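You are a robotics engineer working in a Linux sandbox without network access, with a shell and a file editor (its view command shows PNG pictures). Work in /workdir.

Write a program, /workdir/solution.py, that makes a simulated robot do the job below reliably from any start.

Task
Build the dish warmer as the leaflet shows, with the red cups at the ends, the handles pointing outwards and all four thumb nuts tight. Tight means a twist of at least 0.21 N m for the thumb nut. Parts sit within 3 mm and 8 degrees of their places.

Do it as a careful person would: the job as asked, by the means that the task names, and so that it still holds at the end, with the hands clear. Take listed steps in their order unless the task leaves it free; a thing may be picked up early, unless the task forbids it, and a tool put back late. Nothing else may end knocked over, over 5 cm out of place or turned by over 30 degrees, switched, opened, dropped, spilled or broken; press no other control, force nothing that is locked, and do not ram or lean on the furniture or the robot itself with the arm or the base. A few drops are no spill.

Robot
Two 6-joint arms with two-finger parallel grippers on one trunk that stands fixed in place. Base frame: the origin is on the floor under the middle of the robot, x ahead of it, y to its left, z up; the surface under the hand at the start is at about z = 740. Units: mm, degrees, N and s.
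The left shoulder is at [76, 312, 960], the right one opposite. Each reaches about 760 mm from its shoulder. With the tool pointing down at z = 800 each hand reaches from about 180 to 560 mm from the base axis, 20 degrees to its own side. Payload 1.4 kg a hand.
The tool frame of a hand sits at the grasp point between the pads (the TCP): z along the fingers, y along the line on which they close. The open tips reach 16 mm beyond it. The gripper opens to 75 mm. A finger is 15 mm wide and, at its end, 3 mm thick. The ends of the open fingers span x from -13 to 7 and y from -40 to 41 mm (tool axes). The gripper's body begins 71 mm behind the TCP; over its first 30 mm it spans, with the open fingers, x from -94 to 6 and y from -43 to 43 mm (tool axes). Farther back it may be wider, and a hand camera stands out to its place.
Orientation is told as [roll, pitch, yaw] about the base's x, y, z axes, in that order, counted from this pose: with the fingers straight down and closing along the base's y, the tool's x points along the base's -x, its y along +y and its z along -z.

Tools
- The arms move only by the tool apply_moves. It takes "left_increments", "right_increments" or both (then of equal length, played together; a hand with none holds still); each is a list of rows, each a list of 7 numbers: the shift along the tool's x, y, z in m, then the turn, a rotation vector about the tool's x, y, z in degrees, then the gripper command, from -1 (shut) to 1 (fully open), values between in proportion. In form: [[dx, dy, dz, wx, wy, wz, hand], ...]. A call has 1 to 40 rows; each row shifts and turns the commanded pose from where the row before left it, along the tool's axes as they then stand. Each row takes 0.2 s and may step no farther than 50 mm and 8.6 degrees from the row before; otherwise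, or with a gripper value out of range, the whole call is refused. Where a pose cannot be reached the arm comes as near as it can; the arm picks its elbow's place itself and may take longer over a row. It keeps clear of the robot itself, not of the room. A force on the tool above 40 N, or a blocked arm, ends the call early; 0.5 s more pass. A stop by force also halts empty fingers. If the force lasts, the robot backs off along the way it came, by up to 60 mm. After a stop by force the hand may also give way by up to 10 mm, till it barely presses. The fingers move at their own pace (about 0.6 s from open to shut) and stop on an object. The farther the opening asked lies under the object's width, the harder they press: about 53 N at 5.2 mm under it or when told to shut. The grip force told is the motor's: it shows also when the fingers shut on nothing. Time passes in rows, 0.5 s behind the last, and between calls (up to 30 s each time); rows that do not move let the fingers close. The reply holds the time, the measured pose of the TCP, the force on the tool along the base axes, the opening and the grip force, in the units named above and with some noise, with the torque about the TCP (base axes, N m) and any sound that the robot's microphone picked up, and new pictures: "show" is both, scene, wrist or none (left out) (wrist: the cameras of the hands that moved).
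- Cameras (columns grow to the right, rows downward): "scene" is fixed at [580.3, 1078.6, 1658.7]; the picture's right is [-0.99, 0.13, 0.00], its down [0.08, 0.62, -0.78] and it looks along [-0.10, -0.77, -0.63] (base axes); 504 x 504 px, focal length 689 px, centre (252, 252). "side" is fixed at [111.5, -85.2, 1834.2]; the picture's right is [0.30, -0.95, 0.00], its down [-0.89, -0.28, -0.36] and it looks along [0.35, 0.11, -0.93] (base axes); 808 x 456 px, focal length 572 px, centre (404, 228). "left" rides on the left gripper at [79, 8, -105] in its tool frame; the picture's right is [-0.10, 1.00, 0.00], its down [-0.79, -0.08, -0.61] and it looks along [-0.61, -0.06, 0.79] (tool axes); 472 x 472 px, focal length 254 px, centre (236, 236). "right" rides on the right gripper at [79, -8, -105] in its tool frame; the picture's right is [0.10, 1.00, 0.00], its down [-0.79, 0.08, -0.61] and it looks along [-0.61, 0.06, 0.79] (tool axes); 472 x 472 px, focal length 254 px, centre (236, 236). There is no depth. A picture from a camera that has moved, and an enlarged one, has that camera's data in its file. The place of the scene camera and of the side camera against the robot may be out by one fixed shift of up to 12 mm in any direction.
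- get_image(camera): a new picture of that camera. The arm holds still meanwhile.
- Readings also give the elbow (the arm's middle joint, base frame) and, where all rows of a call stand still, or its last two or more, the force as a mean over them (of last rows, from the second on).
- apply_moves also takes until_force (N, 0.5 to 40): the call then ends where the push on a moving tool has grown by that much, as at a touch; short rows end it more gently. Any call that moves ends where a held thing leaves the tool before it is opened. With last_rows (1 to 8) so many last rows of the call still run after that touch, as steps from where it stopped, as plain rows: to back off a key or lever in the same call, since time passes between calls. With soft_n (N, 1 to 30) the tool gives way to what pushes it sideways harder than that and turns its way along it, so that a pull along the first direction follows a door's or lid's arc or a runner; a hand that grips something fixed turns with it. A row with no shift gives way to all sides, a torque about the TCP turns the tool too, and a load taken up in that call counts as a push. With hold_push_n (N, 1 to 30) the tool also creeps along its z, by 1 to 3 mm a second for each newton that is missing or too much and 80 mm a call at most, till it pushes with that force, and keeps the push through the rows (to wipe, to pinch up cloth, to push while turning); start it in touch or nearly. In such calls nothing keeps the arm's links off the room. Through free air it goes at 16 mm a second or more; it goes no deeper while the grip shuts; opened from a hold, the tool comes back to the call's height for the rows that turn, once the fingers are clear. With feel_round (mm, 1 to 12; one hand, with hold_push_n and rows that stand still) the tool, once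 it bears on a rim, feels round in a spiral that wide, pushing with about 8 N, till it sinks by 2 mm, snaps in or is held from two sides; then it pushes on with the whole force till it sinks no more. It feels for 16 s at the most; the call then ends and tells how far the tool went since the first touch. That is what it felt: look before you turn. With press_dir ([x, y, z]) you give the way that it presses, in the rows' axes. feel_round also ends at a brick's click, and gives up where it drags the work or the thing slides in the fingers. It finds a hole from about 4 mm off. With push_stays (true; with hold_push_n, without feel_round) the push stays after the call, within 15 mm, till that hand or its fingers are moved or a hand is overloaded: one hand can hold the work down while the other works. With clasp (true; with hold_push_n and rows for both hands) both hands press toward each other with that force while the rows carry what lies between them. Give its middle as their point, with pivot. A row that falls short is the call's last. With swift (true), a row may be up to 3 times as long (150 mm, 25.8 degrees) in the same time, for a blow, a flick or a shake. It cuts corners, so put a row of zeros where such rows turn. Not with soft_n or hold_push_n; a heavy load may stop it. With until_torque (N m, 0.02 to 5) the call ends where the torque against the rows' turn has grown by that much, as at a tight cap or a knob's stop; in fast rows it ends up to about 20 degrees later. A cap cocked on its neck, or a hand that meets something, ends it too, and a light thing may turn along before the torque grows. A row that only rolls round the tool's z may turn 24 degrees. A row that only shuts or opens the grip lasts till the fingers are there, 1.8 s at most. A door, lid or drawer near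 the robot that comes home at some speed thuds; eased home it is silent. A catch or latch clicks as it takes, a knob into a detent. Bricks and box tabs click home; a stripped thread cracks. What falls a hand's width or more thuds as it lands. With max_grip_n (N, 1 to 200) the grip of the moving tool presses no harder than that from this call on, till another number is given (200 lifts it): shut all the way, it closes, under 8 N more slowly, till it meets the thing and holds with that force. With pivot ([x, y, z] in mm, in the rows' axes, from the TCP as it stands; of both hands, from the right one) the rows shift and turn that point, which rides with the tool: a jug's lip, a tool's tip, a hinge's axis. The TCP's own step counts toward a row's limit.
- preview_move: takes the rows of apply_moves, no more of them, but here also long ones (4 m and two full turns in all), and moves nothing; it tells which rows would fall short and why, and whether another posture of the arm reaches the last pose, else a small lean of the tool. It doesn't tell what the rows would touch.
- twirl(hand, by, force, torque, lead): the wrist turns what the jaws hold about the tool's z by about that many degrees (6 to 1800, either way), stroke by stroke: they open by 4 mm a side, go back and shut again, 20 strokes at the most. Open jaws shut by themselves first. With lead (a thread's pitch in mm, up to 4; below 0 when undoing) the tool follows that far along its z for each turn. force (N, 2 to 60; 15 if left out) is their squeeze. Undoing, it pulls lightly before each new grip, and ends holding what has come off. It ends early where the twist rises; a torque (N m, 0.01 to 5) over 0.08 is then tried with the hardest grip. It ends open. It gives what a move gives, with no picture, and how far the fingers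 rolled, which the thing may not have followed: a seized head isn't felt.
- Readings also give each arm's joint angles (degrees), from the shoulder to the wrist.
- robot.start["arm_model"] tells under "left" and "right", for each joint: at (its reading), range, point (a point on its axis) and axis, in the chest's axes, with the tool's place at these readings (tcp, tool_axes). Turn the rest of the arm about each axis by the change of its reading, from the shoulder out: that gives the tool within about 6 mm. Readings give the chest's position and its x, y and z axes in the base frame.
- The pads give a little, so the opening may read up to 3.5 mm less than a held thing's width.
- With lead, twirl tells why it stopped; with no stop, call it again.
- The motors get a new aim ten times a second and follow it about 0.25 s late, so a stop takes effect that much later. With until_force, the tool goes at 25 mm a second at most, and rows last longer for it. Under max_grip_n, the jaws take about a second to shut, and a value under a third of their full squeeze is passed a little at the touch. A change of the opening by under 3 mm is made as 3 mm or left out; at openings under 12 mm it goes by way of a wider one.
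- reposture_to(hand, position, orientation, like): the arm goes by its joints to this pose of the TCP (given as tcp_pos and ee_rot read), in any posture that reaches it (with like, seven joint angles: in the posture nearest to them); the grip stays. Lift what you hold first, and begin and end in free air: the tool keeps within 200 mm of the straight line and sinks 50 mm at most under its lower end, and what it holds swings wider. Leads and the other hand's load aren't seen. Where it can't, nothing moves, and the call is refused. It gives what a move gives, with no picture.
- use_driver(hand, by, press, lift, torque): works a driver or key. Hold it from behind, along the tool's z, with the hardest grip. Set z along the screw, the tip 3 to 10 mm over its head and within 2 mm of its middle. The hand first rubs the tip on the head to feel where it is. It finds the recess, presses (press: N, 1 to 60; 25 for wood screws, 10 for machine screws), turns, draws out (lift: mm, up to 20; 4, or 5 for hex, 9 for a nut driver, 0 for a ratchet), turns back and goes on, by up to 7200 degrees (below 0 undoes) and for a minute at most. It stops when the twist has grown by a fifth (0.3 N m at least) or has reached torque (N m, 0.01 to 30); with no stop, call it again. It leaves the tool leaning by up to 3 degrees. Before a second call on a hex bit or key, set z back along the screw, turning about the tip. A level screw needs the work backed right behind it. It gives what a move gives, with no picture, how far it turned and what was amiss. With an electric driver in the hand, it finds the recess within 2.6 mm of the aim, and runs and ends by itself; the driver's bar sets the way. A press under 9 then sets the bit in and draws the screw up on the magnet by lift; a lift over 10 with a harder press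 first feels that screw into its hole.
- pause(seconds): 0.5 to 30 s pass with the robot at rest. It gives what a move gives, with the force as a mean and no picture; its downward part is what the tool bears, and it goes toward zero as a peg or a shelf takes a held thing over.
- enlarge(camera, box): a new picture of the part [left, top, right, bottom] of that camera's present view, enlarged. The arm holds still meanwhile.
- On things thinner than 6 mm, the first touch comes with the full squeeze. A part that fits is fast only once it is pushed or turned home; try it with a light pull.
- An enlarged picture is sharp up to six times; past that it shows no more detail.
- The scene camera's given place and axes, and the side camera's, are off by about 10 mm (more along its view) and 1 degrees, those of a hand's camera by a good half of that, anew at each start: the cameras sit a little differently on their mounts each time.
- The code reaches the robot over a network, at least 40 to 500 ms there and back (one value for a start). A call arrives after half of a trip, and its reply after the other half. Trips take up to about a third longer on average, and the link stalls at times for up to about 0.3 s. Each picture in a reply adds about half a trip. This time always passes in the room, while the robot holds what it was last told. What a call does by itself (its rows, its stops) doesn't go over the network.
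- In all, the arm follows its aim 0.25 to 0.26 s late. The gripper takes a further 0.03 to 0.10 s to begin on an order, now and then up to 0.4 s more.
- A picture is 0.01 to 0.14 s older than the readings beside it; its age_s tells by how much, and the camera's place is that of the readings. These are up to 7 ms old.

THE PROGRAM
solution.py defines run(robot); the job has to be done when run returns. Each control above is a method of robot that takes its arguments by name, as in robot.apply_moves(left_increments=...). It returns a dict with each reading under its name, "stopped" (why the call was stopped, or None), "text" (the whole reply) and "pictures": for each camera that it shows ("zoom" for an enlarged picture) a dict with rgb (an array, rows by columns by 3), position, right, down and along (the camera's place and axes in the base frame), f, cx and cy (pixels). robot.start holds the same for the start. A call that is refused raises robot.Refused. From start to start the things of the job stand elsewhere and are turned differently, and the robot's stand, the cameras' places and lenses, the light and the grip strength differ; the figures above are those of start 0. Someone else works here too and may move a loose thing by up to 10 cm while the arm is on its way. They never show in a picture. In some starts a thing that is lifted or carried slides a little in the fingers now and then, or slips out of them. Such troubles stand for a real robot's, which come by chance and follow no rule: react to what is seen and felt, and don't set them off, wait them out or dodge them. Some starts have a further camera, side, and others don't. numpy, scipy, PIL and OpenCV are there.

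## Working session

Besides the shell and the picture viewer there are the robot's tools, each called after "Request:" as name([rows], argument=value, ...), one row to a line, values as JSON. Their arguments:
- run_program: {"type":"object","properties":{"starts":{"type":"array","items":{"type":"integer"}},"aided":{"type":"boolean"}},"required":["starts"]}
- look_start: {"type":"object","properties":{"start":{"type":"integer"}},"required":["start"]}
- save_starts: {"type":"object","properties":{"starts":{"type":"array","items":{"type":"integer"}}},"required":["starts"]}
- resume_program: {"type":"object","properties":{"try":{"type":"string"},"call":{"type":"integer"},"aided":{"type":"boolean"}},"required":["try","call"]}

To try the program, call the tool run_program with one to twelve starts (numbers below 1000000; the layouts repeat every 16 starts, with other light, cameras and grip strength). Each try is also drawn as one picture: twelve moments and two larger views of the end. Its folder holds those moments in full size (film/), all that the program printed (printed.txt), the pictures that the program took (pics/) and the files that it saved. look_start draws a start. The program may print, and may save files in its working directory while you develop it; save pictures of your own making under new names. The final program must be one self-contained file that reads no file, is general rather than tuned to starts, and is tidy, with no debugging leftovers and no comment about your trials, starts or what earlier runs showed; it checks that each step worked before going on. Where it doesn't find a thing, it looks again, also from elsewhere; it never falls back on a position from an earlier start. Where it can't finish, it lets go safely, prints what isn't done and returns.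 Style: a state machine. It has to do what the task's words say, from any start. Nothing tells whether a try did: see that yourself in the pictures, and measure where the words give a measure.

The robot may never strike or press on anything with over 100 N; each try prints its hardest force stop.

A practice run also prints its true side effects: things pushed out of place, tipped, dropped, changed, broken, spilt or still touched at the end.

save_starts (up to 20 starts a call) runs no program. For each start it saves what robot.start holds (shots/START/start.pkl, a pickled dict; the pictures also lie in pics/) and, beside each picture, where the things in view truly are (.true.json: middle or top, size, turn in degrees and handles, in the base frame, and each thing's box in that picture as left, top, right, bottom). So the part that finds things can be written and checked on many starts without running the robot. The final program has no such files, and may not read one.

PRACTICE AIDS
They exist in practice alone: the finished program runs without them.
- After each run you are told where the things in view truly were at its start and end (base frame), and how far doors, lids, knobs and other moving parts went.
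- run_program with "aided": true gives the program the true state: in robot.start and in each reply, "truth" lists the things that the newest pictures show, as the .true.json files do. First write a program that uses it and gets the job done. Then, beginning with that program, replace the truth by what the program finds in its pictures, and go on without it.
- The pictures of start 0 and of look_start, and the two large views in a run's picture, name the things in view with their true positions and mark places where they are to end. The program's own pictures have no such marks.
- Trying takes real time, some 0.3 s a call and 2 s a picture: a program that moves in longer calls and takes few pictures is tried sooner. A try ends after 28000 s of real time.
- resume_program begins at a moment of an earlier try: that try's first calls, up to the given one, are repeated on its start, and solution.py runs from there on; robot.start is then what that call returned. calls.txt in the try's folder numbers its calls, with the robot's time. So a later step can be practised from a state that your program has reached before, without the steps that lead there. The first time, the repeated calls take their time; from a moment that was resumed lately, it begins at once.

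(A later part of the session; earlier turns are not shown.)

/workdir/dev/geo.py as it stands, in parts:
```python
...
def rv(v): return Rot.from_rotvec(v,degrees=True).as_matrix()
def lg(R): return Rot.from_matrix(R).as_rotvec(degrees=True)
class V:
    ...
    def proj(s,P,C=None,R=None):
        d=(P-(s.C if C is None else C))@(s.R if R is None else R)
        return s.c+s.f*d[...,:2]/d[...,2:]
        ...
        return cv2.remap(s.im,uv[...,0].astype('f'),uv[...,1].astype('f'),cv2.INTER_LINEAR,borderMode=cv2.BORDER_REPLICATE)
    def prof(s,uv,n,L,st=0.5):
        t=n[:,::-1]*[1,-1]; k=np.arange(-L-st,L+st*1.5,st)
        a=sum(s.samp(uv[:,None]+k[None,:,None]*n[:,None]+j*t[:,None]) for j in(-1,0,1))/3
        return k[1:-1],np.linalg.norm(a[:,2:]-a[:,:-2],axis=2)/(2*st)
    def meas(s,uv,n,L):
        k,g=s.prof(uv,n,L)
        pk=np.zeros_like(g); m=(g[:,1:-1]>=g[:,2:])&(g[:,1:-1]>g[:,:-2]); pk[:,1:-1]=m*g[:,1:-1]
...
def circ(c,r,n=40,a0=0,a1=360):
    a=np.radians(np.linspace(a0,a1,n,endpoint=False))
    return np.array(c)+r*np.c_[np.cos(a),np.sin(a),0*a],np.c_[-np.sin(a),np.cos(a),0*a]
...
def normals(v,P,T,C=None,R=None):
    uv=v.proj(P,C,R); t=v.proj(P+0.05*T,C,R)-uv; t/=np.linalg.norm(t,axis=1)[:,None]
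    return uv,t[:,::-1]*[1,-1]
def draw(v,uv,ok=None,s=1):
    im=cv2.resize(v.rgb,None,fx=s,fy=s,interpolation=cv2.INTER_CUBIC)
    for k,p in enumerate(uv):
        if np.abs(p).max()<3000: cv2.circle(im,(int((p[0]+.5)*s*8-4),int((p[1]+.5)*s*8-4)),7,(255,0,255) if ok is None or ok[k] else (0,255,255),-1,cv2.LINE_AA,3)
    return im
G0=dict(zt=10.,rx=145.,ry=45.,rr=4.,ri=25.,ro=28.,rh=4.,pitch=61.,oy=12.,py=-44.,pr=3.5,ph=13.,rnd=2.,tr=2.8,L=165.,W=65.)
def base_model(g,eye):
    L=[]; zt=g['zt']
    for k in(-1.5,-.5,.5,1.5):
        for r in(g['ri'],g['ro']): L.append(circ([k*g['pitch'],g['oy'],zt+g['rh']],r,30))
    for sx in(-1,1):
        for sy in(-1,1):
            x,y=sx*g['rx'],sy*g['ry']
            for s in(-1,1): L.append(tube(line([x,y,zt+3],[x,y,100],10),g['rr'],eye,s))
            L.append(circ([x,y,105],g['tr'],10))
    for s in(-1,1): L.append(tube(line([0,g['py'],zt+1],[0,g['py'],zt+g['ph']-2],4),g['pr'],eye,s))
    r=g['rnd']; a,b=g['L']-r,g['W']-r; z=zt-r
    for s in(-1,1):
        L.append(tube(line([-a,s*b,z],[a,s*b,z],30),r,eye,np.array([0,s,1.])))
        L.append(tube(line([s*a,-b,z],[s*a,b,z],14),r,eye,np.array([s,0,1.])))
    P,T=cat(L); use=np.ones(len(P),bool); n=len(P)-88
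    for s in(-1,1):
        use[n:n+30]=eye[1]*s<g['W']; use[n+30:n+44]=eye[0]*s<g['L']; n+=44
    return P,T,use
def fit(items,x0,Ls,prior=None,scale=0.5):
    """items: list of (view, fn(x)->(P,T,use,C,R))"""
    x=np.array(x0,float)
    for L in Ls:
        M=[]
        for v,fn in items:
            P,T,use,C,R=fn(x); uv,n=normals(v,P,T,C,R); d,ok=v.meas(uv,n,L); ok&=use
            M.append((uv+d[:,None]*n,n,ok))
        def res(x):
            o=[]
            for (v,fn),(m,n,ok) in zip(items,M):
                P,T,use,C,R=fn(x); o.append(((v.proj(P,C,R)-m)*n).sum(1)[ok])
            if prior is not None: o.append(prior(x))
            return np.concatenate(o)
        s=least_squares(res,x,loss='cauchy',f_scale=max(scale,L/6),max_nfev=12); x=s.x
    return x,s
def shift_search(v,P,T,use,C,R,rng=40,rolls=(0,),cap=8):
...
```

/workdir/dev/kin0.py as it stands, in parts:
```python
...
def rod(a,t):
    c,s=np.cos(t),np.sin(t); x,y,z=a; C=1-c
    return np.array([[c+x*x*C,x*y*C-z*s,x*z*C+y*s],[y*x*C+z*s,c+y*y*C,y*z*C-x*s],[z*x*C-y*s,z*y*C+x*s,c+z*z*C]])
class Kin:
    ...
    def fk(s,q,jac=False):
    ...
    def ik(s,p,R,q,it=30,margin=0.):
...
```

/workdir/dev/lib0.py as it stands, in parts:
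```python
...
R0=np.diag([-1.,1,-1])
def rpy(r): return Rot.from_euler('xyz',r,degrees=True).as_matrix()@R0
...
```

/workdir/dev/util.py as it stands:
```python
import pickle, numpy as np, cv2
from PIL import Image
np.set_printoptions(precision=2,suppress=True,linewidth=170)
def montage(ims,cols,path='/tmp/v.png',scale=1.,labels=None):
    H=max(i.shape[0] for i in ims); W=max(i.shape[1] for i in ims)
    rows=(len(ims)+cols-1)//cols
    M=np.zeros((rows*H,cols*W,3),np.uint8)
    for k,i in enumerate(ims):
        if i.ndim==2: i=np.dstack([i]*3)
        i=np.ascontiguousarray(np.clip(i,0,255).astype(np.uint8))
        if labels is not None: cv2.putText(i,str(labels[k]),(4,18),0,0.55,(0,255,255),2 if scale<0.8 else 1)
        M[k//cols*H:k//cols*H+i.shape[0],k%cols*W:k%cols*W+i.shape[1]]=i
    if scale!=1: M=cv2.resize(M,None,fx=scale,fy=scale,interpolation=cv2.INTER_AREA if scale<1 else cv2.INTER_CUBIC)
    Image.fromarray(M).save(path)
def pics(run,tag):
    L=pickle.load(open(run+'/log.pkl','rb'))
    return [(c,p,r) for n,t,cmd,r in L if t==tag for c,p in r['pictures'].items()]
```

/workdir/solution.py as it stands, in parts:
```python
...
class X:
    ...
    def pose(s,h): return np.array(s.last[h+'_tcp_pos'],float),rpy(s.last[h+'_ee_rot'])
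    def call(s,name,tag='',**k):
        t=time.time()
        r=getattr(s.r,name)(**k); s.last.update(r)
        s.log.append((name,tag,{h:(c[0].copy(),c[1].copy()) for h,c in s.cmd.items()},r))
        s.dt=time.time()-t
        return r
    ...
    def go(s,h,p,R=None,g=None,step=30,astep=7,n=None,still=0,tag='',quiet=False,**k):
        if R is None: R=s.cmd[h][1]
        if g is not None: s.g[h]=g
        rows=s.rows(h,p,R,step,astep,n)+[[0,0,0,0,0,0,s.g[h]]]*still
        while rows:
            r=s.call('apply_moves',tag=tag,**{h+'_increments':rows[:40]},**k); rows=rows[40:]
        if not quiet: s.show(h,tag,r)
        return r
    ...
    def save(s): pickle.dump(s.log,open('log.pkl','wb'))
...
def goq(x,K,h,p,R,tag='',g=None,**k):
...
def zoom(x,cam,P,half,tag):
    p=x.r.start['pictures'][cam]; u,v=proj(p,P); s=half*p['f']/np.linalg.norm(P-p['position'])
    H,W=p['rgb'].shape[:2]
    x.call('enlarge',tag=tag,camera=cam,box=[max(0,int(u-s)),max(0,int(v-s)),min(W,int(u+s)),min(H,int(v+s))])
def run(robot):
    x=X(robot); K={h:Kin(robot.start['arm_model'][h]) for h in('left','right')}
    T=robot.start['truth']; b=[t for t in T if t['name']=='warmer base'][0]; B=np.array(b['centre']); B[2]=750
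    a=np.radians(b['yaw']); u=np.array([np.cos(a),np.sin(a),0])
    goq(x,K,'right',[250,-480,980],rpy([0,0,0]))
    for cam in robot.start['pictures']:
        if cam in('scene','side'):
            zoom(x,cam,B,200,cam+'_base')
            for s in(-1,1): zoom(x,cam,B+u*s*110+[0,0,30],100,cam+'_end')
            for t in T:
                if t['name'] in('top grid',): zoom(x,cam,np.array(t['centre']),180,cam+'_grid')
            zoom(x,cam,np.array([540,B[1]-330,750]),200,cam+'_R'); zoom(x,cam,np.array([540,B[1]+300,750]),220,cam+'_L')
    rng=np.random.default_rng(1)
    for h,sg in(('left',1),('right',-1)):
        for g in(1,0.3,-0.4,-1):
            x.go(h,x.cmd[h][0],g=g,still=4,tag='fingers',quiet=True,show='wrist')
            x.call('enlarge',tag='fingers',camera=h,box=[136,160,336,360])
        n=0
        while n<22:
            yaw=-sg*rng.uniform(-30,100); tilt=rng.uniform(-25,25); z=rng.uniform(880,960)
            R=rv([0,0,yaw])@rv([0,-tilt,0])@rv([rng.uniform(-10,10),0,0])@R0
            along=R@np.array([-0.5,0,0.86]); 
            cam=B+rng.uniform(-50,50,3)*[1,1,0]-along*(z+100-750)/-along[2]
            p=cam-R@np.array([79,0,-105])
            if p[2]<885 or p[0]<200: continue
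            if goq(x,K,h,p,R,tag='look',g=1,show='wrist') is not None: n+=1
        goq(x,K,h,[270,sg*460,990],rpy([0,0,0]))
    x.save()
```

View /tmp/v.png

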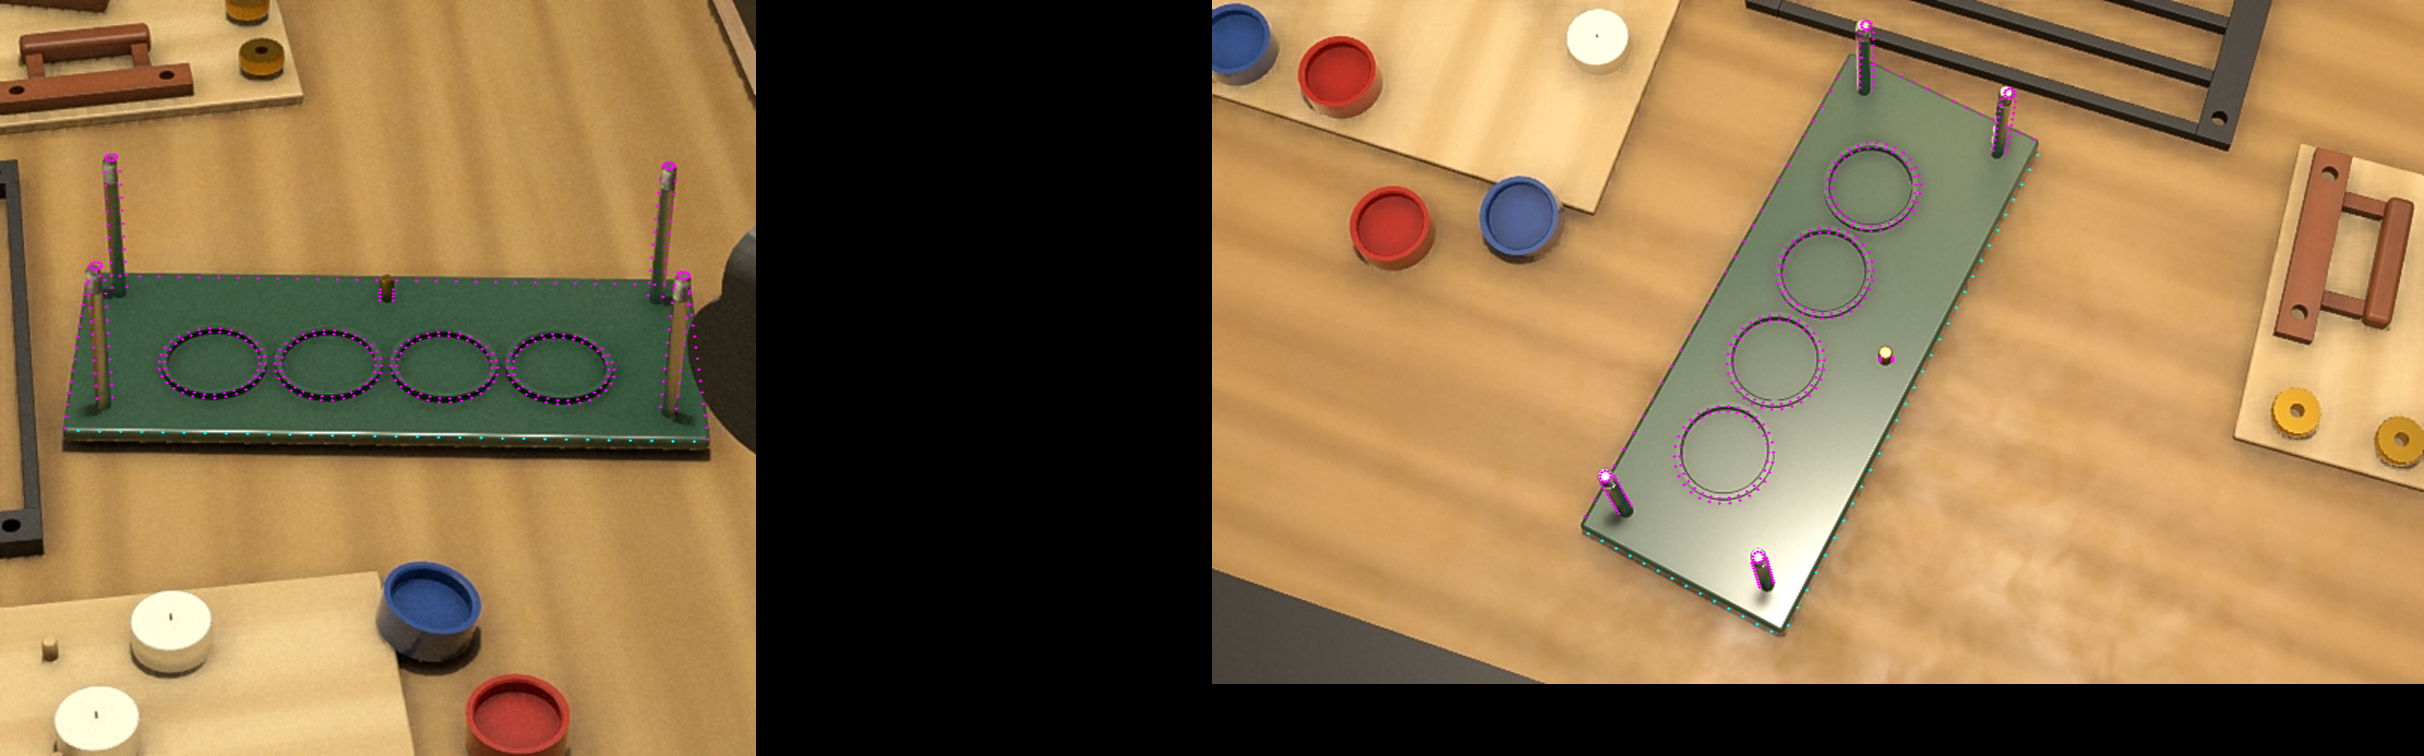

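```bash
cd /workdir && python3 - <<'E'
import re
s=open('dev/geo.py').read()
s=s.replace("""    def prof(s,uv,n,L,st=0.5):""","""    def prof(s,uv,n,L,pol=None,st=0.5):""")
s=s.replace("""        return k[1:-1],np.linalg.norm(a[:,2:]-a[:,:-2],axis=2)/(2*st)
    def meas(s,uv,n,L):
        k,g=s.prof(uv,n,L)""","""        d=(a[:,2:]-a[:,:-2])/(2*st); g=np.linalg.norm(d,axis=2)
        if pol is not None: g=np.where(pol[:,None]==0,g,np.maximum(0,d.sum(2)*pol[:,None]/1.73))
        return k[1:-1],g
    def meas(s,uv,n,L,pol=None):
        k,g=s.prof(uv,n,L,pol)""")
s=s.replace("""        for r in(g['ri'],g['ro']): L.append(circ([k*g['pitch'],g['oy'],zt+g['rh']],r,30))
""","""        for r,sg in((g['ri'],-1),(g['ro'],1)):
            for z,up in((zt+g['rh'],1),(zt,-1)):
                c=np.array([k*g['pitch'],g['oy'],z]); P,T=circ(c,r,30); L.append((P,T))
                e=eye-P; e/=np.linalg.norm(e,axis=1)[:,None]
                U.append(sg*((P-c)/r*e).sum(1)>0.2); B.append(np.tile([0,0,up],(30,1)))
""").replace("L=[]; zt=g['zt']","L=[]; U=[]; B=[]; zt=g['zt']")
s=s.replace("""    return P,T,use
def fit""","""    U=np.concatenate(U); use[:len(U)]=U; Br=np.zeros_like(P); Br[:len(U)]=np.vstack(B)
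    return P,np.c_[T,Br],use
def fit""")
s=s.replace("""    uv=v.proj(P,C,R); t=v.proj(P+0.05*T,C,R)-uv; t/=np.linalg.norm(t,axis=1)[:,None]
    return uv,t[:,::-1]*[1,-1]""","""    uv=v.proj(P,C,R); t=v.proj(P+0.05*T[:,:3],C,R)-uv; t/=np.linalg.norm(t,axis=1)[:,None]
    return uv,t[:,::-1]*[1,-1]
def polar(v,P,T,n,C,R):
    if T.shape[1]==3: return None
    return np.sign(((v.proj(P+0.05*T[:,3:],C,R)-v.proj(P,C,R))*n).sum(1))""")
s=s.replace("d,ok=v.meas(uv,n,L); ok&=use","d,ok=v.meas(uv,n,L,polar(v,P,T,n,C,R)); ok&=use")
open('dev/geo.py','w').write(s)
E
cat > /tmp/a.py <<'E'
import sys; sys.path.insert(0,'dev')
from util import *; from geo import *
import functools
g=dict(G0); g.update(zt=12); keys=['zt','ry','rr','ri','ro','rh','pitch','oy','py','pr','tr','L','W']
for st in(0,3,12,9):
    L=pickle.load(open(f'runs/004_start{st}/log.pkl','rb')); b=L[0][3]['truth'][0]
    t=np.array(b['centre'])*[1,1,0]+[0,0,740]; Rb=rv([0,0,b['yaw']])
    items=[]; x0=[g[k] for k in keys]
    for ci,cam in enumerate(('scene','side')):
        vs=[V(p[1]) for tag in('_base','_end') for p in pics(f'runs/004_start{st}',cam+tag)]
        v=vs[0]; C=(v.C-t)@Rb; R=Rb.T@v.R
        P,T,use=base_model(g,C); R=shift_search(v,P,T,use,C,R,70,np.arange(-2,2.1,1))
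        def fn(x,C=C,R=R,o=len(keys)+6*ci):
            gg=dict(g,**dict(zip(keys,x))); R1=rv(x[o:o+3]/10); C1=R1@C+x[o+3:o+6]
            return (*base_model(gg,C1),C1,R1@R)
        for v in vs: items.append((v,fn))
        x0+=[0]*6
    x0=np.array(x0,float); n=len(keys)
    x,s=fit(items[::3],x0,[6,4],lambda x:np.r_[(x-x0)[:n]*3,x[n:]*0.05])
    x,s=fit(items,x,[5,3,2],lambda x:np.r_[(x-x0)[:n]*0.1,x[n:]*0.02])
    print(st,' '.join(f'{k}={a:.2f}' for k,a in zip(keys,x)),'med',np.median(np.abs(s.fun)).round(2),x[n:].round(1))
    if st==3:
        ims=[]
        for v,fn in (items[1],items[2]):
            P,T,use,C,R=fn(x); ims.append(draw(v,v.proj(P[use],C,R),None,1.5))
        montage(ims,2)
E
time python3 /tmp/a.py
```

```text
0 zt=14.53 ry=45.06 rr=3.90 ri=24.23 ro=27.73 rh=3.94 pitch=59.95 oy=11.96 py=-43.98 pr=4.02 tr=3.06 L=164.49 W=64.58 med 0.21 [-1.5 -4.5  1.9  0.1 -6.1 -3.   5.  -1.4 -3.2 -0.2  0.2  2.6]
3 zt=14.36 ry=44.99 rr=3.93 ri=24.13 ro=27.75 rh=3.95 pitch=60.03 oy=11.91 py=-44.04 pr=3.93 tr=2.96 L=164.60 W=64.34 med 0.2 [ -6.3   2.1  -2.4  -7.3  -3.7  -5.7   3.2  -2.2  -3.2  -0.3   3.5 -10.6]
12 zt=14.98 ry=44.95 rr=3.74 ri=23.67 ro=28.15 rh=4.31 pitch=59.82 oy=12.14 py=-43.32 pr=2.96 tr=3.01 L=163.27 W=63.63 med 0.23 [-5.8 -4.5  3.5 -3.9  4.3  6.   8.6  2.3  0.4  0.3  0.9 -7.2]
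9 zt=14.31 ry=45.00 rr=3.96 ri=24.19 ro=27.69 rh=3.93 pitch=60.06 oy=12.04 py=-43.85 pr=3.87 tr=3.04 L=164.57 W=64.58 med 0.22 [ 10.3  -1.9  -2.  -15.5   0.4  12.4   1.6   4.9  -2.4  -0.6   2.1  -8.2]
real	0m27.026s
user	0m40.136s
sys	0m0.399s
```

View /tmp/v.png

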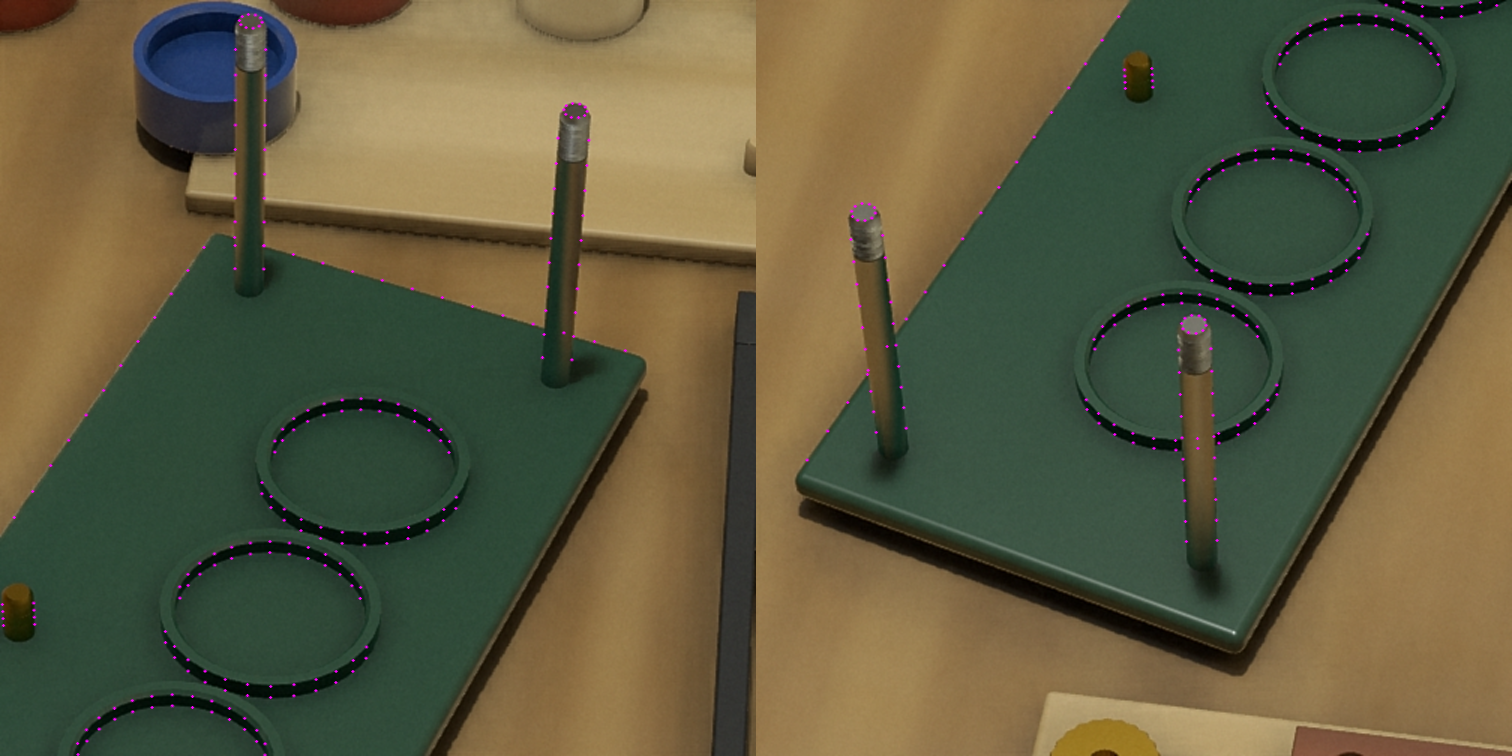

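```bash
cd /workdir && sed -i 's/^G0=.*/G0=dict(zt=14.4,rx=145.,ry=45.,rr=3.95,ri=24.2,ro=27.7,rh=4.,pitch=60.,oy=12.,py=-44.,pr=3.95,ph=14.,rnd=3.,tr=3.0,L=165.,W=65.)/' dev/geo.py && cat > /tmp/a.py <<'E'
import sys; sys.path.insert(0,'dev')
from util import *; from geo import *
g=dict(G0); out={}
for st in(0,3,12,9):
    L=pickle.load(open(f'runs/004_start{st}/log.pkl','rb')); b=L[0][3]['truth'][0]
    t=np.array(b['centre'])*[1,1,0]+[0,0,740]; Rb=rv([0,0,b['yaw']]); ims=[]; out[st]=[]
    corr={}
    for c,p,r in pics(f'runs/004_start{st}','look'):
        v=V(p); C0=(v.C-t)@Rb; R00=Rb.T@v.R
        best=None
        for init in ([None]+([corr[c]] if c in corr else [])):
          for dz in ((0,-15,15) if init is None else (0,)):
            C=C0+R00[:,2]*dz; R=R00
            if init is not None: C=C0+R00@init[0]; R=R00@init[1]
            P,T,use=base_model(g,C); R=shift_search(v,P,T[:,:3],use,C,R,36,np.arange(-6,6.1,2))
            def fn(x,C=C,R=R):
                R1=rv(x[:3]); C1=R1@C+x[3:]
                return (*base_model(g,C1),C1,R1@R)
            x,s=fit([(v,fn)],np.zeros(6),[6,4,3,2,1.5],lambda x:x*0.05,0.3)
            sc=(np.abs(s.fun)<0.35).sum()
            if best is None or sc>best[0]: best=(sc,x,s,fn)
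        sc,x,s,fn=best; P,T,use,C,R=fn(x)
        if sc>170: corr[c]=(R00.T@(C-C0),R00.T@R)
        out[st].append(dict(h=c,q=r[c+'_joint angles'],p=r[c+'_tcp_pos'],rot=r[c+'_ee_rot'],C=Rb@C+t,R=Rb@R,C0=v.C,R0=v.R,sc=sc,n=len(s.fun),F=r[c+'_contact_force'],M=r[c+'_wrist_torque']))
        if st==0: print(c,sc,len(s.fun),'dC cam',R00.T@(C-C0),'dR world',lg(Rb@R@v.R.T),'cam',lg(R00.T@R))
        ims.append(draw(v,v.proj(P[use],C,R)))
    if st==0: montage(ims[::4][:8],4,scale=0.8)
pickle.dump(out,open('/tmp/cal.pkl','wb'))
E
time OMP_NUM_THREADS=1 python3 /tmp/a.py
```

```text
left 194 338 dC cam [  7.22  -0.35 -12.66] dR world [ 0.25  1.7  -2.85] cam [ 0.7  -3.18  0.7 ]
left 209 344 dC cam [  4.62  -4.36 -11.18] dR world [-0.09  1.58 -2.84] cam [ 0.   -3.23  0.36]
left 247 350 dC cam [  8.32  -0.82 -12.05] dR world [-0.15  1.65 -3.26] cam [ 0.52 -3.57  0.55]
left 180 348 dC cam [ 6.36  3.44 -8.08] dR world [ 2.    0.91 -2.82] cam [ 0.9  -0.02  3.46]
left 213 342 dC cam [ 3.96 -2.28 -8.59] dR world [-0.4   1.76 -2.75] cam [-0.65 -3.21  0.25]
left 210 353 dC cam [  9.75   0.89 -11.69] dR world [ 1.66  1.33 -2.96] cam [ 1.97 -1.63  2.59]
left 198 335 dC cam [10.39  2.12 -8.66] dR world [ 1.98  1.34 -2.9 ] cam [ 1.48 -0.93  3.33]
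left 224 391 dC cam [ 11.33  -0.2  -10.07] dR world [ 2.76  0.67 -3.24] cam [ 1.47 -0.85  3.96]
left 180 338 dC cam [  8.3    0.48 -12.12] dR world [ 1.67  1.18 -2.96] cam [ 1.7  -1.52  2.78]
left 220 358 dC cam [  6.65  -1.83 -11.15] dR world [ 0.18  1.92 -3.02] cam [ 0.55 -3.5   0.53]
left 208 335 dC cam [ 6.33  4.12 -9.89] dR world [ 1.56  1.31 -2.78] cam [ 1.23 -0.13  3.21]
left 178 310 dC cam [ 10.68  -3.28 -14.3 ] dR world [ 1.67  1.96 -2.73] cam [ 1.7  -3.02  1.44]
left 211 347 dC cam [ 9.1   1.49 -7.2 ] dR world [ 2.76  1.37 -2.93] cam [ 1.02 -0.23  4.12]
left 200 344 dC cam [  5.91  -2.25 -12.68] dR world [ 0.86  1.89 -2.83] cam [ 0.37 -3.42  0.68]
left 257 396 dC cam [10.74 -0.72 -7.44] dR world [ 3.43  1.07 -2.93] cam [ 1.4  -0.6   4.38]
left 192 324 dC cam [  8.44  -0.74 -13.09] dR world [ 1.34  1.49 -3.11] cam [ 2.02 -2.68  1.55]
left 202 327 dC cam [  6.95  -3.67 -11.87] dR world [ 0.83  1.36 -2.97] cam [ 1.3  -2.88  1.19]
left 199 364 dC cam [ 8.23  1.92 -9.09] dR world [ 2.44  1.02 -2.77] cam [ 1.39 -0.25  3.56]
left 250 381 dC cam [ 9.87  0.52 -6.05] dR world [ 3.16  0.72 -2.88] cam [0.77 0.06 4.27]
left 157 291 dC cam [  9.71   2.81 -12.62] dR world [ 1.25  1.91 -3.07] cam [ 1.78 -2.33  2.45]
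left 192 319 dC cam [ 11.9    0.58 -11.16] dR world [ 2.36  1.06 -2.86] cam [ 2.16 -1.05  3.02]
left 185 335 dC cam [  8.26   1.63 -11.47] dR world [ 0.87  1.14 -3.  ] cam [ 1.55 -1.52  2.51]
right 200 355 dC cam [-2.27 -2.51 13.7 ] dR world [-1.4  -2.41  0.33] cam [ 1.45 -1.24 -2.06]
right 221 326 dC cam [-5.44 -7.64 14.74] dR world [-1.51 -2.24  0.66] cam [ 0.3  -0.8  -2.65]
right 174 317 dC cam [-0.12 -6.83 18.09] dR world [-1.09 -2.88  0.61] cam [-1.15 -1.75 -2.33]
right 218 370 dC cam [-1.54 -1.19 15.26] dR world [-1.4  -2.52  0.63] cam [ 1.6  -1.1  -2.23]
right 201 356 dC cam [ -2.81 -14.42  19.07] dR world [-1.74 -3.07  1.07] cam [-3.23 -0.13 -1.77]
right 196 373 dC cam [ -0.9 -11.1  18.7] dR world [-1.36 -2.97  0.63] cam [-2.8  -0.91 -1.57]
right 224 325 dC cam [-2.36  0.64 17.14] dR world [-1.83 -2.38  0.95] cam [ 2.02 -0.92 -2.23]
right 256 353 dC cam [-1.47 -3.58 16.9 ] dR world [-1.91 -2.21  0.81] cam [ 1.06 -1.07 -2.63]
right 147 278 dC cam [-2.15 -9.97 18.36] dR world [-1.08 -2.84  0.84] cam [-2.39 -0.96 -1.81]
right 183 311 dC cam [-1.54 -3.9  17.62] dR world [-1.34 -3.04  0.71] cam [-0.15 -2.25 -2.54]
right 203 332 dC cam [-0.94 -9.04 19.01] dR world [-1.32 -2.66  1.02] cam [-1.85 -1.39 -2.12]
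right 165 295 dC cam [-2.41 -5.78 17.02] dR world [-0.99 -2.61  0.73] cam [-0.62 -1.69 -2.25]
right 233 338 dC cam [ 0.26 -6.6  17.09] dR world [-1.68 -2.74  0.84] cam [-0.56 -1.8  -2.73]
right 228 347 dC cam [ -2.77 -11.84  18.1 ] dR world [-0.82 -3.16  0.34] cam [-2.84 -0.49 -1.57]
right 244 352 dC cam [-0.57 -2.74 16.23] dR world [-1.71 -2.43  0.41] cam [ 0.75 -1.38 -2.55]
right 222 334 dC cam [ -2.24 -10.49  17.74] dR world [-1.07 -2.94  0.53] cam [-2.26 -0.84 -2.06]
right 197 326 dC cam [ -1.64 -12.2   17.69] dR world [-0.96 -3.24  0.68] cam [-2.71 -0.67 -2.04]
right 208 337 dC cam [-0.94 -9.84 18.48] dR world [-1.41 -3.03  0.87] cam [-1.89 -1.38 -2.53]
right 207 329 dC cam [-0.87 -8.1  17.23] dR world [-1.25 -2.71  0.54] cam [-1.68 -1.44 -2.07]
right 198 321 dC cam [-4.06 -3.65 14.56] dR world [-1.92 -1.42  0.81] cam [ 1.77 -0.19 -1.78]
right 173 306 dC cam [ 0.2  -0.05 16.9 ] dR world [-1.3  -2.54  0.91] cam [ 0.66 -1.54 -2.48]
right 157 276 dC cam [ 0.19 -1.29 17.86] dR world [-1.05 -3.    0.75] cam [ 0.6  -2.39 -2.14]
real	4m52.333s
user	4m51.257s
sys	0m0.858s
```

```bash
cd /workdir && cat > /tmp/b.py <<'E'
import sys; sys.path.insert(0,'dev')
from util import *; from geo import *; from kin0 import *; from lib0 import rpy
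D=pickle.load(open('/tmp/cal.pkl','rb'))
def grav(K,q):
    # torque about each joint from unit masses at elbow, wrist and hand
    R=np.eye(3); t=np.zeros(3); A=[];P=[]
    for i in range(6):
        A.append(R@K.ax[i]); P.append(R@K.pt[i]+t)
        Ri=rod(K.ax[i],np.radians(q[i]-K.q0[i])); t=t+R@(K.pt[i]-Ri@K.pt[i]); R=R@Ri
    hand=R@(K.p0+K.R0@[-35,0,-100])+t
    M=[((P[1]+P[2])/2,1.0,2),((P[2]+P[3])/2,1.0,3),(P[4],0.5,4),(P[5],0.4,5),(hand,0.8,6)]
    return np.array([sum(A[i]@np.cross(c-P[i],[0,0,-9.81*m])/1000 for c,m,k in M if k>i) for i in range(6)])
for st in D:
    L=pickle.load(open(f'runs/004_start{st}/log.pkl','rb')); b=L[0][3]['truth'][0]; bc=np.array(b['centre'])
    Ks={h:Kin(L[0][3]['arm_model'][h]) for h in('left','right')}
    S=[d for d in D[st] if d['sc']>150]
    for d in S:
        K=Ks[d['h']]; d['qq']=K.ik(np.array(d['p']),rpy(d['rot']),np.array(d['q'])[J])[0]; d['g']=grav(K,d['qq'])
        p,R,Jm=K.fk(d['qq'],True); d['mp']=(d['C0']-p)@R; d['mR']=R.T@d['R0']
        d['tau']=Jm[:3].T@np.array(d['F'])*180/np.pi/1000+Jm[3:].T@np.array(d['M'])
    for h in Ks:
        mp=np.mean([d['mp'] for d in S if d['h']==h],0); mR=Rot.from_matrix([d['mR'] for d in S if d['h']==h]).mean().as_matrix()
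        for d in S:
            if d['h']==h: d['mp']=mp; d['mR']=mR
    for mode in('off','sag'):
        def res(x,raw=False):
            o=[]
            for d in S:
                y=x[:18] if d['h']=='left' else x[18:36]
                q=d['qq']+y[:6]+(y[12:18]*d['g'] if mode=='sag' else 0)
                p,R=Ks[d['h']].fk(q)
                C=p+R@(d['mp']+d['mR']@y[6:9]); Rc=R@d['mR']@rv(y[9:12])
                Rz=rv([0,0,x[38]]); Ct=Rz@(d['C']-bc)+bc+[x[36],x[37],0]; Rt=Rz@d['R']
                # compare where the base appears, and the turn
                o.append(np.r_[(bc-C)@Rc-(bc-Ct)@Rt,lg(Rc.T@Rt)*3])
            if raw: return np.array(o)
            pr=np.tile(np.r_[[.1]*6,[.02]*3,[.3]*3,[.3]*6],2)
            return np.r_[np.ravel(o),x[:36]*pr,x[36:]*2]
        s=least_squares(res,np.zeros(39),loss='soft_l1',f_scale=0.5,max_nfev=15); x=s.x; r=res(x,True)
        print(st,mode,len(S),'med abs pos',np.median(np.abs(r[:,:3]),0),'rot',np.median(np.abs(r[:,3:]),0)/3,'p90',np.percentile(np.abs(r),90,axis=0)/[1,1,1,3,3,3],x[36:])
        for y in(x[:18],x[18:36]): print('     off',y[:6],'cam',y[6:12],'sag',y[13:17])
    print('  g mean',np.mean([d['g'] for d in S],0),np.std([d['g'] for d in S],0))
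E
time OMP_NUM_THREADS=1 python3 /tmp/b.py
```

```text
0 off 43 med abs pos [0.48 0.76 0.52] rot [0.19 0.13 0.12] p90 [1.6  1.42 1.05 0.37 0.3  0.34] [-4.39  4.96  0.88]
     off [-1.13  0.12  1.24  1.34 -0.07 -2.92] cam [ -3.32   1.69 -12.39  -0.67  -0.09   0.33] sag [-0. -0.  0.  0.]
     off [ 1.7  -0.3   1.04 -1.36  2.59 -0.22] cam [-2.22 -4.48 15.   -0.38 -0.2  -0.16] sag [ 0. -0.  0. -0.]
0 sag 43 med abs pos [0.54 0.67 0.64] rot [0.16 0.13 0.13] p90 [1.6  1.78 1.45 0.47 0.39 0.34] [-1.11  0.21  0.54]
     off [-0.81  1.48 -0.03  2.81 -0.03 -1.86] cam [-0.13 -2.74 -6.17 -0.67 -0.78  1.17] sag [-0.07 -0.25  1.25 -0.26]
     off [ 1.09 -0.28  0.61 -2.96  2.76 -1.4 ] cam [-1.39  1.05  8.26 -0.38 -0.62  0.65] sag [ 0.01  0.38 -0.96 -2.51]
  g mean [ 0.    8.67  5.73  0.34  0.02 -0.  ] [0.   2.15 0.19 0.19 0.08 0.01]
3 off 44 med abs pos [0.38 0.55 0.4 ] rot [0.17 0.1  0.14] p90 [1.44 1.42 1.13 0.43 0.28 0.35] [ 0.36 -0.34 -0.  ]
     off [-0.34 -0.47  1.76 -1.95 -1.09 -2.21] cam [ 2.65  6.5   8.89  0.21  1.95 -1.3 ] sag [ 0. -0. -0.  0.]
     off [ 0.15  0.22  0.29 -0.38  0.32  1.21] cam [ 1.25  0.6  -0.32 -0.22  0.35 -1.32] sag [ 0.  0. -0. -0.]
3 sag 44 med abs pos [0.41 0.55 0.46] rot [0.18 0.11 0.21] p90 [1.77 1.49 1.21 0.99 0.36 0.39] [-0.53  0.28  0.25]
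     off [-0.55 -0.32  0.25 -1.84 -1.45 -1.69] cam [ 2.03  5.55  7.   -0.31  1.94 -0.79] sag [ 0.01  0.28 -0.35 -0.87]
     off [ 0.27 -0.28 -0.13 -0.41  0.34  0.97] cam [ 1.02  0.24  0.1  -0.17  0.34 -1.2 ] sag [ 0.04  0.08  0.19 -0.02]
  g mean [ 0.    9.06  5.82  0.42 -0.01  0.  ] [0.   2.02 0.17 0.18 0.09 0.01]
12 off 44 med abs pos [0.72 0.58 0.44] rot [0.09 0.09 0.12] p90 [1.9  1.11 1.34 0.34 0.34 0.26] [-8.37  6.54  1.39]
     off [-1.44 -0.03  1.52  2.45  0.81  1.4 ] cam [-7.51  3.09 -4.58 -0.28  0.08 -0.04] sag [-0.  0.  0.  0.]
     off [ 1.93 -0.49  1.15 -0.72  2.67  2.03] cam [ 1.59 -4.    3.38 -0.04 -0.25  0.06] sag [ 0.  0. -0. -0.]
12 sag 44 med abs pos [0.79 0.68 0.57] rot [0.14 0.1  0.1 ] p90 [1.95 1.55 1.43 0.31 0.42 0.28] [-1.97  0.64  0.77]
     off [-1.22  2.88 -0.38  3.56  0.9   2.82] cam [-2.28  1.17 -0.35 -0.34 -1.09  1.37] sag [-0.17 -0.2   1.07 -1.02]
     off [ 0.94 -0.66 -0.07 -1.33  2.76  1.68] cam [ 0.71 -1.8   1.19  0.04 -0.16  0.15] sag [ 0.03  0.3  -0.21 -0.84]
  g mean [ 0.    8.67  5.72  0.33  0.02 -0.  ] [0.   2.12 0.19 0.19 0.08 0.01]
9 off 43 med abs pos [0.6  0.61 0.33] rot [0.15 0.09 0.11] p90 [1.47 1.29 1.25 0.37 0.28 0.3 ] [6.66 6.61 0.94]
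     off [-1.27 -0.    1.07 -0.39 -0.08  0.49] cam [-3.89  4.85 -1.44 -0.4   0.45  0.32] sag [-0. -0.  0.  0.]
     off [ 0.95 -0.11  0.53 -2.99 -0.06 -1.82] cam [ 4.91 -2.4  -9.5   0.09 -0.23 -0.5 ] sag [ 0.  0. -0.  0.]
9 sag 43 med abs pos [0.46 0.63 0.67] rot [0.18 0.1  0.15] p90 [1.52 1.29 1.35 0.4  0.27 0.29] [3.54 1.86 0.39]
     off [-0.67 -0.04 -0.25  0.16 -0.08  1.76] cam [-1.41  2.34  0.68 -0.44 -0.28  1.28] sag [0.01 0.09 0.45 0.42]
     off [ 0.8  -2.12  1.34 -2.47 -0.09  0.24] cam [ 1.63 -6.9  -7.56 -0.11  0.66 -1.95] sag [ 0.1  -0.06  0.5   2.24]
  g mean [ 0.    9.53  5.87  0.46 -0.   -0.  ] [0.   2.1  0.2  0.21 0.08 0.01]
real	0m22.678s
user	0m22.457s
sys	0m0.164s
```

```bash
cd /workdir && python3 - <<'E'
s=open('/tmp/b.py').read()
i=s.index("    for mode in")
s=s[:i]+'''
    for d in S:
        pass
    for h in Ks:
      SS=[d for d in S if d['h']==h]
      for mode in(['off'],['off','sag'],['off','base'],['off','tau'],['off','base','tau'],['off','base','tau','sag']):
        def res(y,raw=False):
            o=[]
            for d in SS:
                q=d['qq']+y[:6]+y[12:18]*d['g']*('sag' in mode)+y[24:30]*np.tanh(d['tau']/[.2,.5,.5,.2,.05,.05])*('tau' in mode)
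                p,R=Ks[h].fk(q)
                if 'base' in mode:
                    B=rv(y[21:24]); p=B@(p-Ks[h].pt[0])+Ks[h].pt[0]+y[18:21]; R=B@R
                C=p+R@(d['mp']+d['mR']@y[6:9]); Rc=R@d['mR']@rv(y[9:12])
                o.append(np.r_[(bc-C)@Rc-(bc-d['C'])@d['R'],lg(Rc.T@d['R'])*3])
            if raw: return np.array(o)
            return np.r_[np.ravel(o),y*np.r_[[.1]*6,[.02]*3,[.3]*3,[.3]*6,[.05]*3,[.3]*3,[.5]*6]]
        y=np.zeros(30)
        for it in range(5):
            r=res(y); A=np.array([(res(y+e*1e-3)-r)/1e-3 for e in np.eye(30)]).T if it<2 else A
            w=np.ones(len(r)); n=len(SS)*6
            if it: w[:n]=1/np.sqrt(1+(r[:n]/0.7)**2)
            y-=np.linalg.lstsq(A*w[:,None],r*w,rcond=None)[0]
        r=res(y,True)
        print(st,h[0],'+'.join(mode).ljust(17),'rms',np.sqrt(np.mean(np.minimum(r**2,4),0))/[1,1,1,3,3,3],'off',y[:6].round(1),'cam',y[6:12].round(1),*([y[13:17]] if 'sag' in mode else []),*([y[18:24].round(1)] if 'base' in mode else []),*([y[24:].round(1)] if 'tau' in mode else []))
    if st==3: break
'''
open('/tmp/c.py','w').write(s)
E
time OMP_NUM_THREADS=1 python3 /tmp/c.py
```

```text
0 l off               rms [1.18 1.55 1.18 0.21 0.22 0.16] off [-0.7  1.1 -0.5  2.1  0.  -3.2] cam [-1.   1.3 -9.4 -0.7 -0.2  0.3]
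0 l off+sag           rms [0.97 1.12 1.08 0.24 0.22 0.14] off [-0.7  2.2 -0.3  1.8  0.  -3.3] cam [ -1.1   1.9 -10.4  -0.7  -0.2   0.3] [-0.11 -0.06  0.54 -0.55]
0 l off+base          rms [0.74 0.72 0.55 0.2  0.18 0.14] off [-0.2 -0.2  1.5  1.7 -0.4 -2.9] cam [ -2.4   3.1 -16.   -0.7  -0.3   0.2] [11.8 -1.6 -5.4  0.4 -0.6  0. ]
0 l off+tau           rms [0.89 1.27 1.02 0.23 0.22 0.13] off [-0.8  1.3 -1.   2.3 -0.1 -3.4] cam [-0.9  0.2 -9.6 -0.7 -0.2  0.3] [ 0.1 -0.1 -0.1 -0.   0.  -0. ]
0 l off+base+tau      rms [0.65 0.57 0.54 0.17 0.18 0.11] off [-0.3  0.2  1.   1.8 -0.4 -2.9] cam [ -2.2   1.7 -14.4  -0.7  -0.3   0.2] [ 9.8 -0.8 -3.3  0.4 -0.5  0. ] [ 0.1 -0.1  0.  -0.1  0.  -0. ]
0 l off+base+tau+sag  rms [0.6  0.49 0.55 0.13 0.17 0.1 ] off [-0.3 -0.7  2.2  1.9 -0.3 -2.9] cam [ -2.2  -0.3 -12.9  -0.6  -0.4   0.2] [ 0.08 -0.18  0.74  1.24] [12.1 -2.3 -3.6  0.1 -0.8  0. ] [ 0.  -0.2  0.1 -0.1  0.  -0.1]
0 r off               rms [1.02 0.81 0.69 0.28 0.27 0.21] off [ 0.9 -0.4  1.1 -1.4  2.6 -0.1] cam [-1.9 -4.5 15.  -0.4 -0.2 -0.2]
0 r off+sag           rms [0.84 1.   0.56 0.23 0.24 0.21] off [ 1.  -1.2  0.4 -1.1  2.8 -0.1] cam [-2.3 -5.8 16.6 -0.3 -0.1 -0.1] [ 0.07  0.06  0.52 -0.48]
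0 r off+base          rms [0.92 0.76 0.62 0.18 0.21 0.16] off [ 0.8  0.4  1.7 -2.2  2.2 -0.1] cam [-3.6 -4.4 15.6 -0.2  0.1  0.1] [-0.9 -0.2  2.9 -0.1 -1.2  0.1]
0 r off+tau           rms [0.94 0.75 0.57 0.26 0.24 0.21] off [ 0.9 -0.2  1.2 -1.5  2.6 -0.1] cam [-2.1 -4.1 14.2 -0.4 -0.2 -0.2] [ 0.1 -0.2  0.2 -0.2 -0.   0. ]
0 r off+base+tau      rms [0.91 0.51 0.53 0.17 0.22 0.17] off [ 0.8  0.6  1.2 -1.9  2.3 -0.1] cam [-3.2 -3.9 14.6 -0.2  0.1  0.1] [-1.1 -0.4  1.3  0.  -1.   0.1] [ 0.1 -0.2  0.2 -0.1  0.   0.1]
0 r off+base+tau+sag  rms [0.87 0.51 0.48 0.12 0.21 0.16] off [ 0.8  0.1  0.4 -1.7  2.4 -0.1] cam [-3.3 -6.  16.8 -0.   0.1  0.1] [0.07 0.16 0.32 1.51] [ 0.2  0.6  1.5  0.5 -1.4  0.1] [ 0.1 -0.1  0.1 -0.1 -0.   0. ]
3 l off               rms [0.91 1.06 0.63 0.24 0.15 0.19] off [-0.3 -0.6  2.1 -2.1 -1.  -0. ] cam [6.9 7.2 8.8 0.3 0.6 0.4]
3 l off+sag           rms [0.85 0.75 0.59 0.27 0.16 0.17] off [-0.3 -1.4  3.2 -1.9 -1.1 -0. ] cam [ 7.1  5.5 10.7  0.3  0.6  0.4] [ 0.06 -0.26  0.74  0.25]
3 l off+base          rms [0.72 0.46 0.48 0.11 0.13 0.15] off [-0.3  0.8  1.8 -2.5 -1.3  0.1] cam [ 8.2  8.4 10.3  0.7  0.3  0.1] [-2.6  1.8  1.2  0.  -1.3  0. ]
3 l off+tau           rms [0.84 1.08 0.64 0.23 0.14 0.19] off [-0.3 -0.6  2.  -2.  -1.  -0. ] cam [6.8 6.8 9.1 0.3 0.6 0.4] [-0.  -0.  -0.  -0.   0.1  0. ]
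3 l off+base+tau      rms [0.67 0.4  0.49 0.1  0.12 0.14] off [-0.3  0.7  1.5 -2.3 -1.4  0.1] cam [ 8.3  8.2 10.6  0.7  0.3  0.1] [-2.8  2.2  0.6  0.1 -1.2  0. ] [-0.  -0.1  0.1 -0.1  0.  -0. ]
3 l off+base+tau+sag  rms [0.63 0.34 0.48 0.1  0.1  0.13] off [-0.3 -0.1  2.5 -2.1 -1.3  0.1] cam [ 8.3  6.8 11.2  0.7  0.3  0.1] [ 0.07 -0.15  0.63  1.01] [-0.6  0.8 -0.8 -0.1 -1.5  0. ] [-0.  -0.1  0.1 -0.1  0.1 -0. ]
3 r off               rms [0.78 0.79 0.73 0.28 0.21 0.24] off [ 0.2  0.2  0.4 -0.5  0.3  0. ] cam [ 4.   1.3 -0.7 -0.2 -0.4 -0.4]
3 r off+sag           rms [0.78 0.76 0.69 0.27 0.21 0.22] off [ 0.2 -0.  -1.4 -0.4  0.3  0. ] cam [ 4.   1.3 -0.4 -0.2 -0.4 -0.4] [ 0.02  0.3  -0.14  0.01]
3 r off+base          rms [0.74 0.6  0.67 0.15 0.19 0.21] off [ 0.1  1.   0.2 -0.6  0.1  0.1] cam [ 2.4  2.2 -0.3  0.  -0.1 -0.1] [-1.2 -0.5 -1.  -0.1 -1.   0. ]
3 r off+tau           rms [0.7  0.78 0.69 0.28 0.21 0.24] off [ 0.2  0.3  0.2 -0.4  0.3  0. ] cam [ 4.1  1.  -0.6 -0.2 -0.4 -0.4] [ 0.  -0.   0.  -0.1 -0.  -0. ]
3 r off+base+tau      rms [0.63 0.45 0.55 0.15 0.19 0.19] off [ 0.1  1.2  0.1 -0.8  0.   0.1] cam [ 2.4  1.6  1.1 -0.  -0.  -0. ] [-2.5 -1.9  1.9 -0.2 -1.   0. ] [ 0.  -0.1  0.  -0.  -0.   0. ]
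3 r off+base+tau+sag  rms [0.63 0.47 0.52 0.13 0.19 0.18] off [ 0.2  0.3  1.8 -0.7  0.   0.1] cam [ 2.5  1.7  0.2 -0.  -0.1 -0.1] [ 0.05 -0.23  0.19  0.56] [-0.1 -0.2 -0.8 -0.1 -1.1  0. ] [ 0.  -0.1  0.1 -0.1 -0.   0. ]
real	0m4.367s
user	0m4.289s
sys	0m0.072s
```

```bash
cd /workdir && python3 - <<'E'
s=open('solution.py').read()
s=s[:s.index('def run(robot):')]
open('dev/exp_head.py','w').write(s)
s+='''
def run(robot):
    import sys
    out=sys.stdout; sys.stdout=open('log.txt','w')
    x=X(robot); K={h:Kin(robot.start['arm_model'][h]) for h in('left','right')}
    T=robot.start['truth']; b=[t for t in T if t['name']=='warmer base'][0]; B=np.array(b['centre']); B[2]=740
    Rb=rv([0,0,b['yaw']])
    def look(h,P,yaw,tilt,dist,tag,half=60):
        R=rv([0,0,yaw])@rv([0,-tilt,0])@R0
        d=np.array([-0.35,0,0.94]); p=np.array(P)-R@d*dist-R@np.array([79,0,-105])
        r=goq(x,K,h,p,R,tag=tag+'_full',g=1,show='wrist')
        if r is None: print('no',tag,p); return
        u,v=proj(r['pictures'][h],P); s=half*254/dist
        x.call('enlarge',tag=tag,camera=h,box=[int(u-s),int(v-s),int(u+s),int(v+s)])
    first=b['yaw']>-30
    if first:
        for yaw,tilt in((-20,20),(20,35)):
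            look('right',[553,-238,756],yaw+10,tilt,220,'handle',85)
            look('right',[553,-455,750],yaw-15,tilt,200,'snuffer',50)
            look('right',[457,-280,754],yaw,tilt,180,'nut',45)
            look('right',[653,-146,746],yaw+10,tilt+10,220,'grid',85)
        goq(x,K,'right',[250,-480,980],rpy([0,0,0]))
        for yaw,tilt in((-20,10),(20,30)):
            look('left',[386,304,750],yaw,tilt,180,'cup',45)
            look('left',[536,230,756],yaw,tilt+5,180,'light',45)
            look('left',[656,210,750],yaw,tilt+15,180,'pillar',50)
            look('left',[584,468,775],yaw+20,tilt+15,200,'pillar',55)
        goq(x,K,'left',[270,460,990],rpy([0,0,0]))
    else:
        h='right'
        for yaw,tilt in((10,0),(100,0),(100,40),(10,50)):
            for g in (1,-1):
                goq(x,K,h,[330,-280,900],rv([0,0,yaw])@rv([0,-tilt,0])@R0,g=g)
                x.call('pause',seconds=0.7)
                p,R=x.pose(h)
                zoom(x,'scene',p+R@[-10,0,-70],150,'hand'); zoom(x,'scene',p+R@[0,0,-15],70,'tips')
        look('right',[580,-410,765],0,25,200,'snuffer',50)
        look('right',[580,-410,765],-40,35,200,'snuffer',50)
        rod_=B+Rb@[145,-45,0]; R=rv([0,0,30])@rv([0,-15,0])@R0
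        goq(x,K,h,rod_+[0,0,150],R,g=0.3,tag='over',show='wrist')
        x.go(h,rod_+[0,0,50],R,step=15,still=2,tag='rod',show='wrist')
        x.go(h,rod_+[0,0,50],R,g=-1,still=5,tag='rod',show='wrist')
        for k in range(1,7): x.go(h,rod_+[-20*k,0,50],R,step=5,still=2,tag='drag')
        x.call('get_image',camera='scene',tag='scene')
        for k in range(1,4): x.go(h,rod_+[-120,0,50],rv([0,0,8*k])@R,astep=2,still=2,tag='turn')
        print(x.call('get_image',camera='scene',tag='scene')['truth'][0])
        R=x.cmd[h][1]
        for k in range(1,5): x.go(h,rod_+[-120,0,50+6*k],R,step=5,still=3,tag='lift')
        print(x.call('get_image',camera='scene',tag='scene')['truth'][0])
        x.go(h,rod_+[-120,0,50],R,step=5,still=3,tag='down')
        x.go(h,rod_+[-120,0,50],R,g=0.3,still=4,tag='open')
        x.go(h,rod_+[-120,0,200],R,tag='up')
        r=x.go(h,[300,-300,800],rpy([0,0,0]),g=-1,tag='pre')
        r=x.go(h,[300,-300,735],step=4,tag='touch',until_force=4); print(r['text'])
        for k in range(3): x.go(h,x.cmd[h][0],still=1,tag='still')
        x.go(h,x.cmd[h][0]+[0,0,40],still=2,tag='up40')
        x.go(h,x.cmd[h][0]+[0,0,100],still=2,tag='up100')
    x.save(); sys.stdout.close(); sys.stdout=out
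'''
open('solution.py','w').write(s)
E
```

```text
(no output)
```

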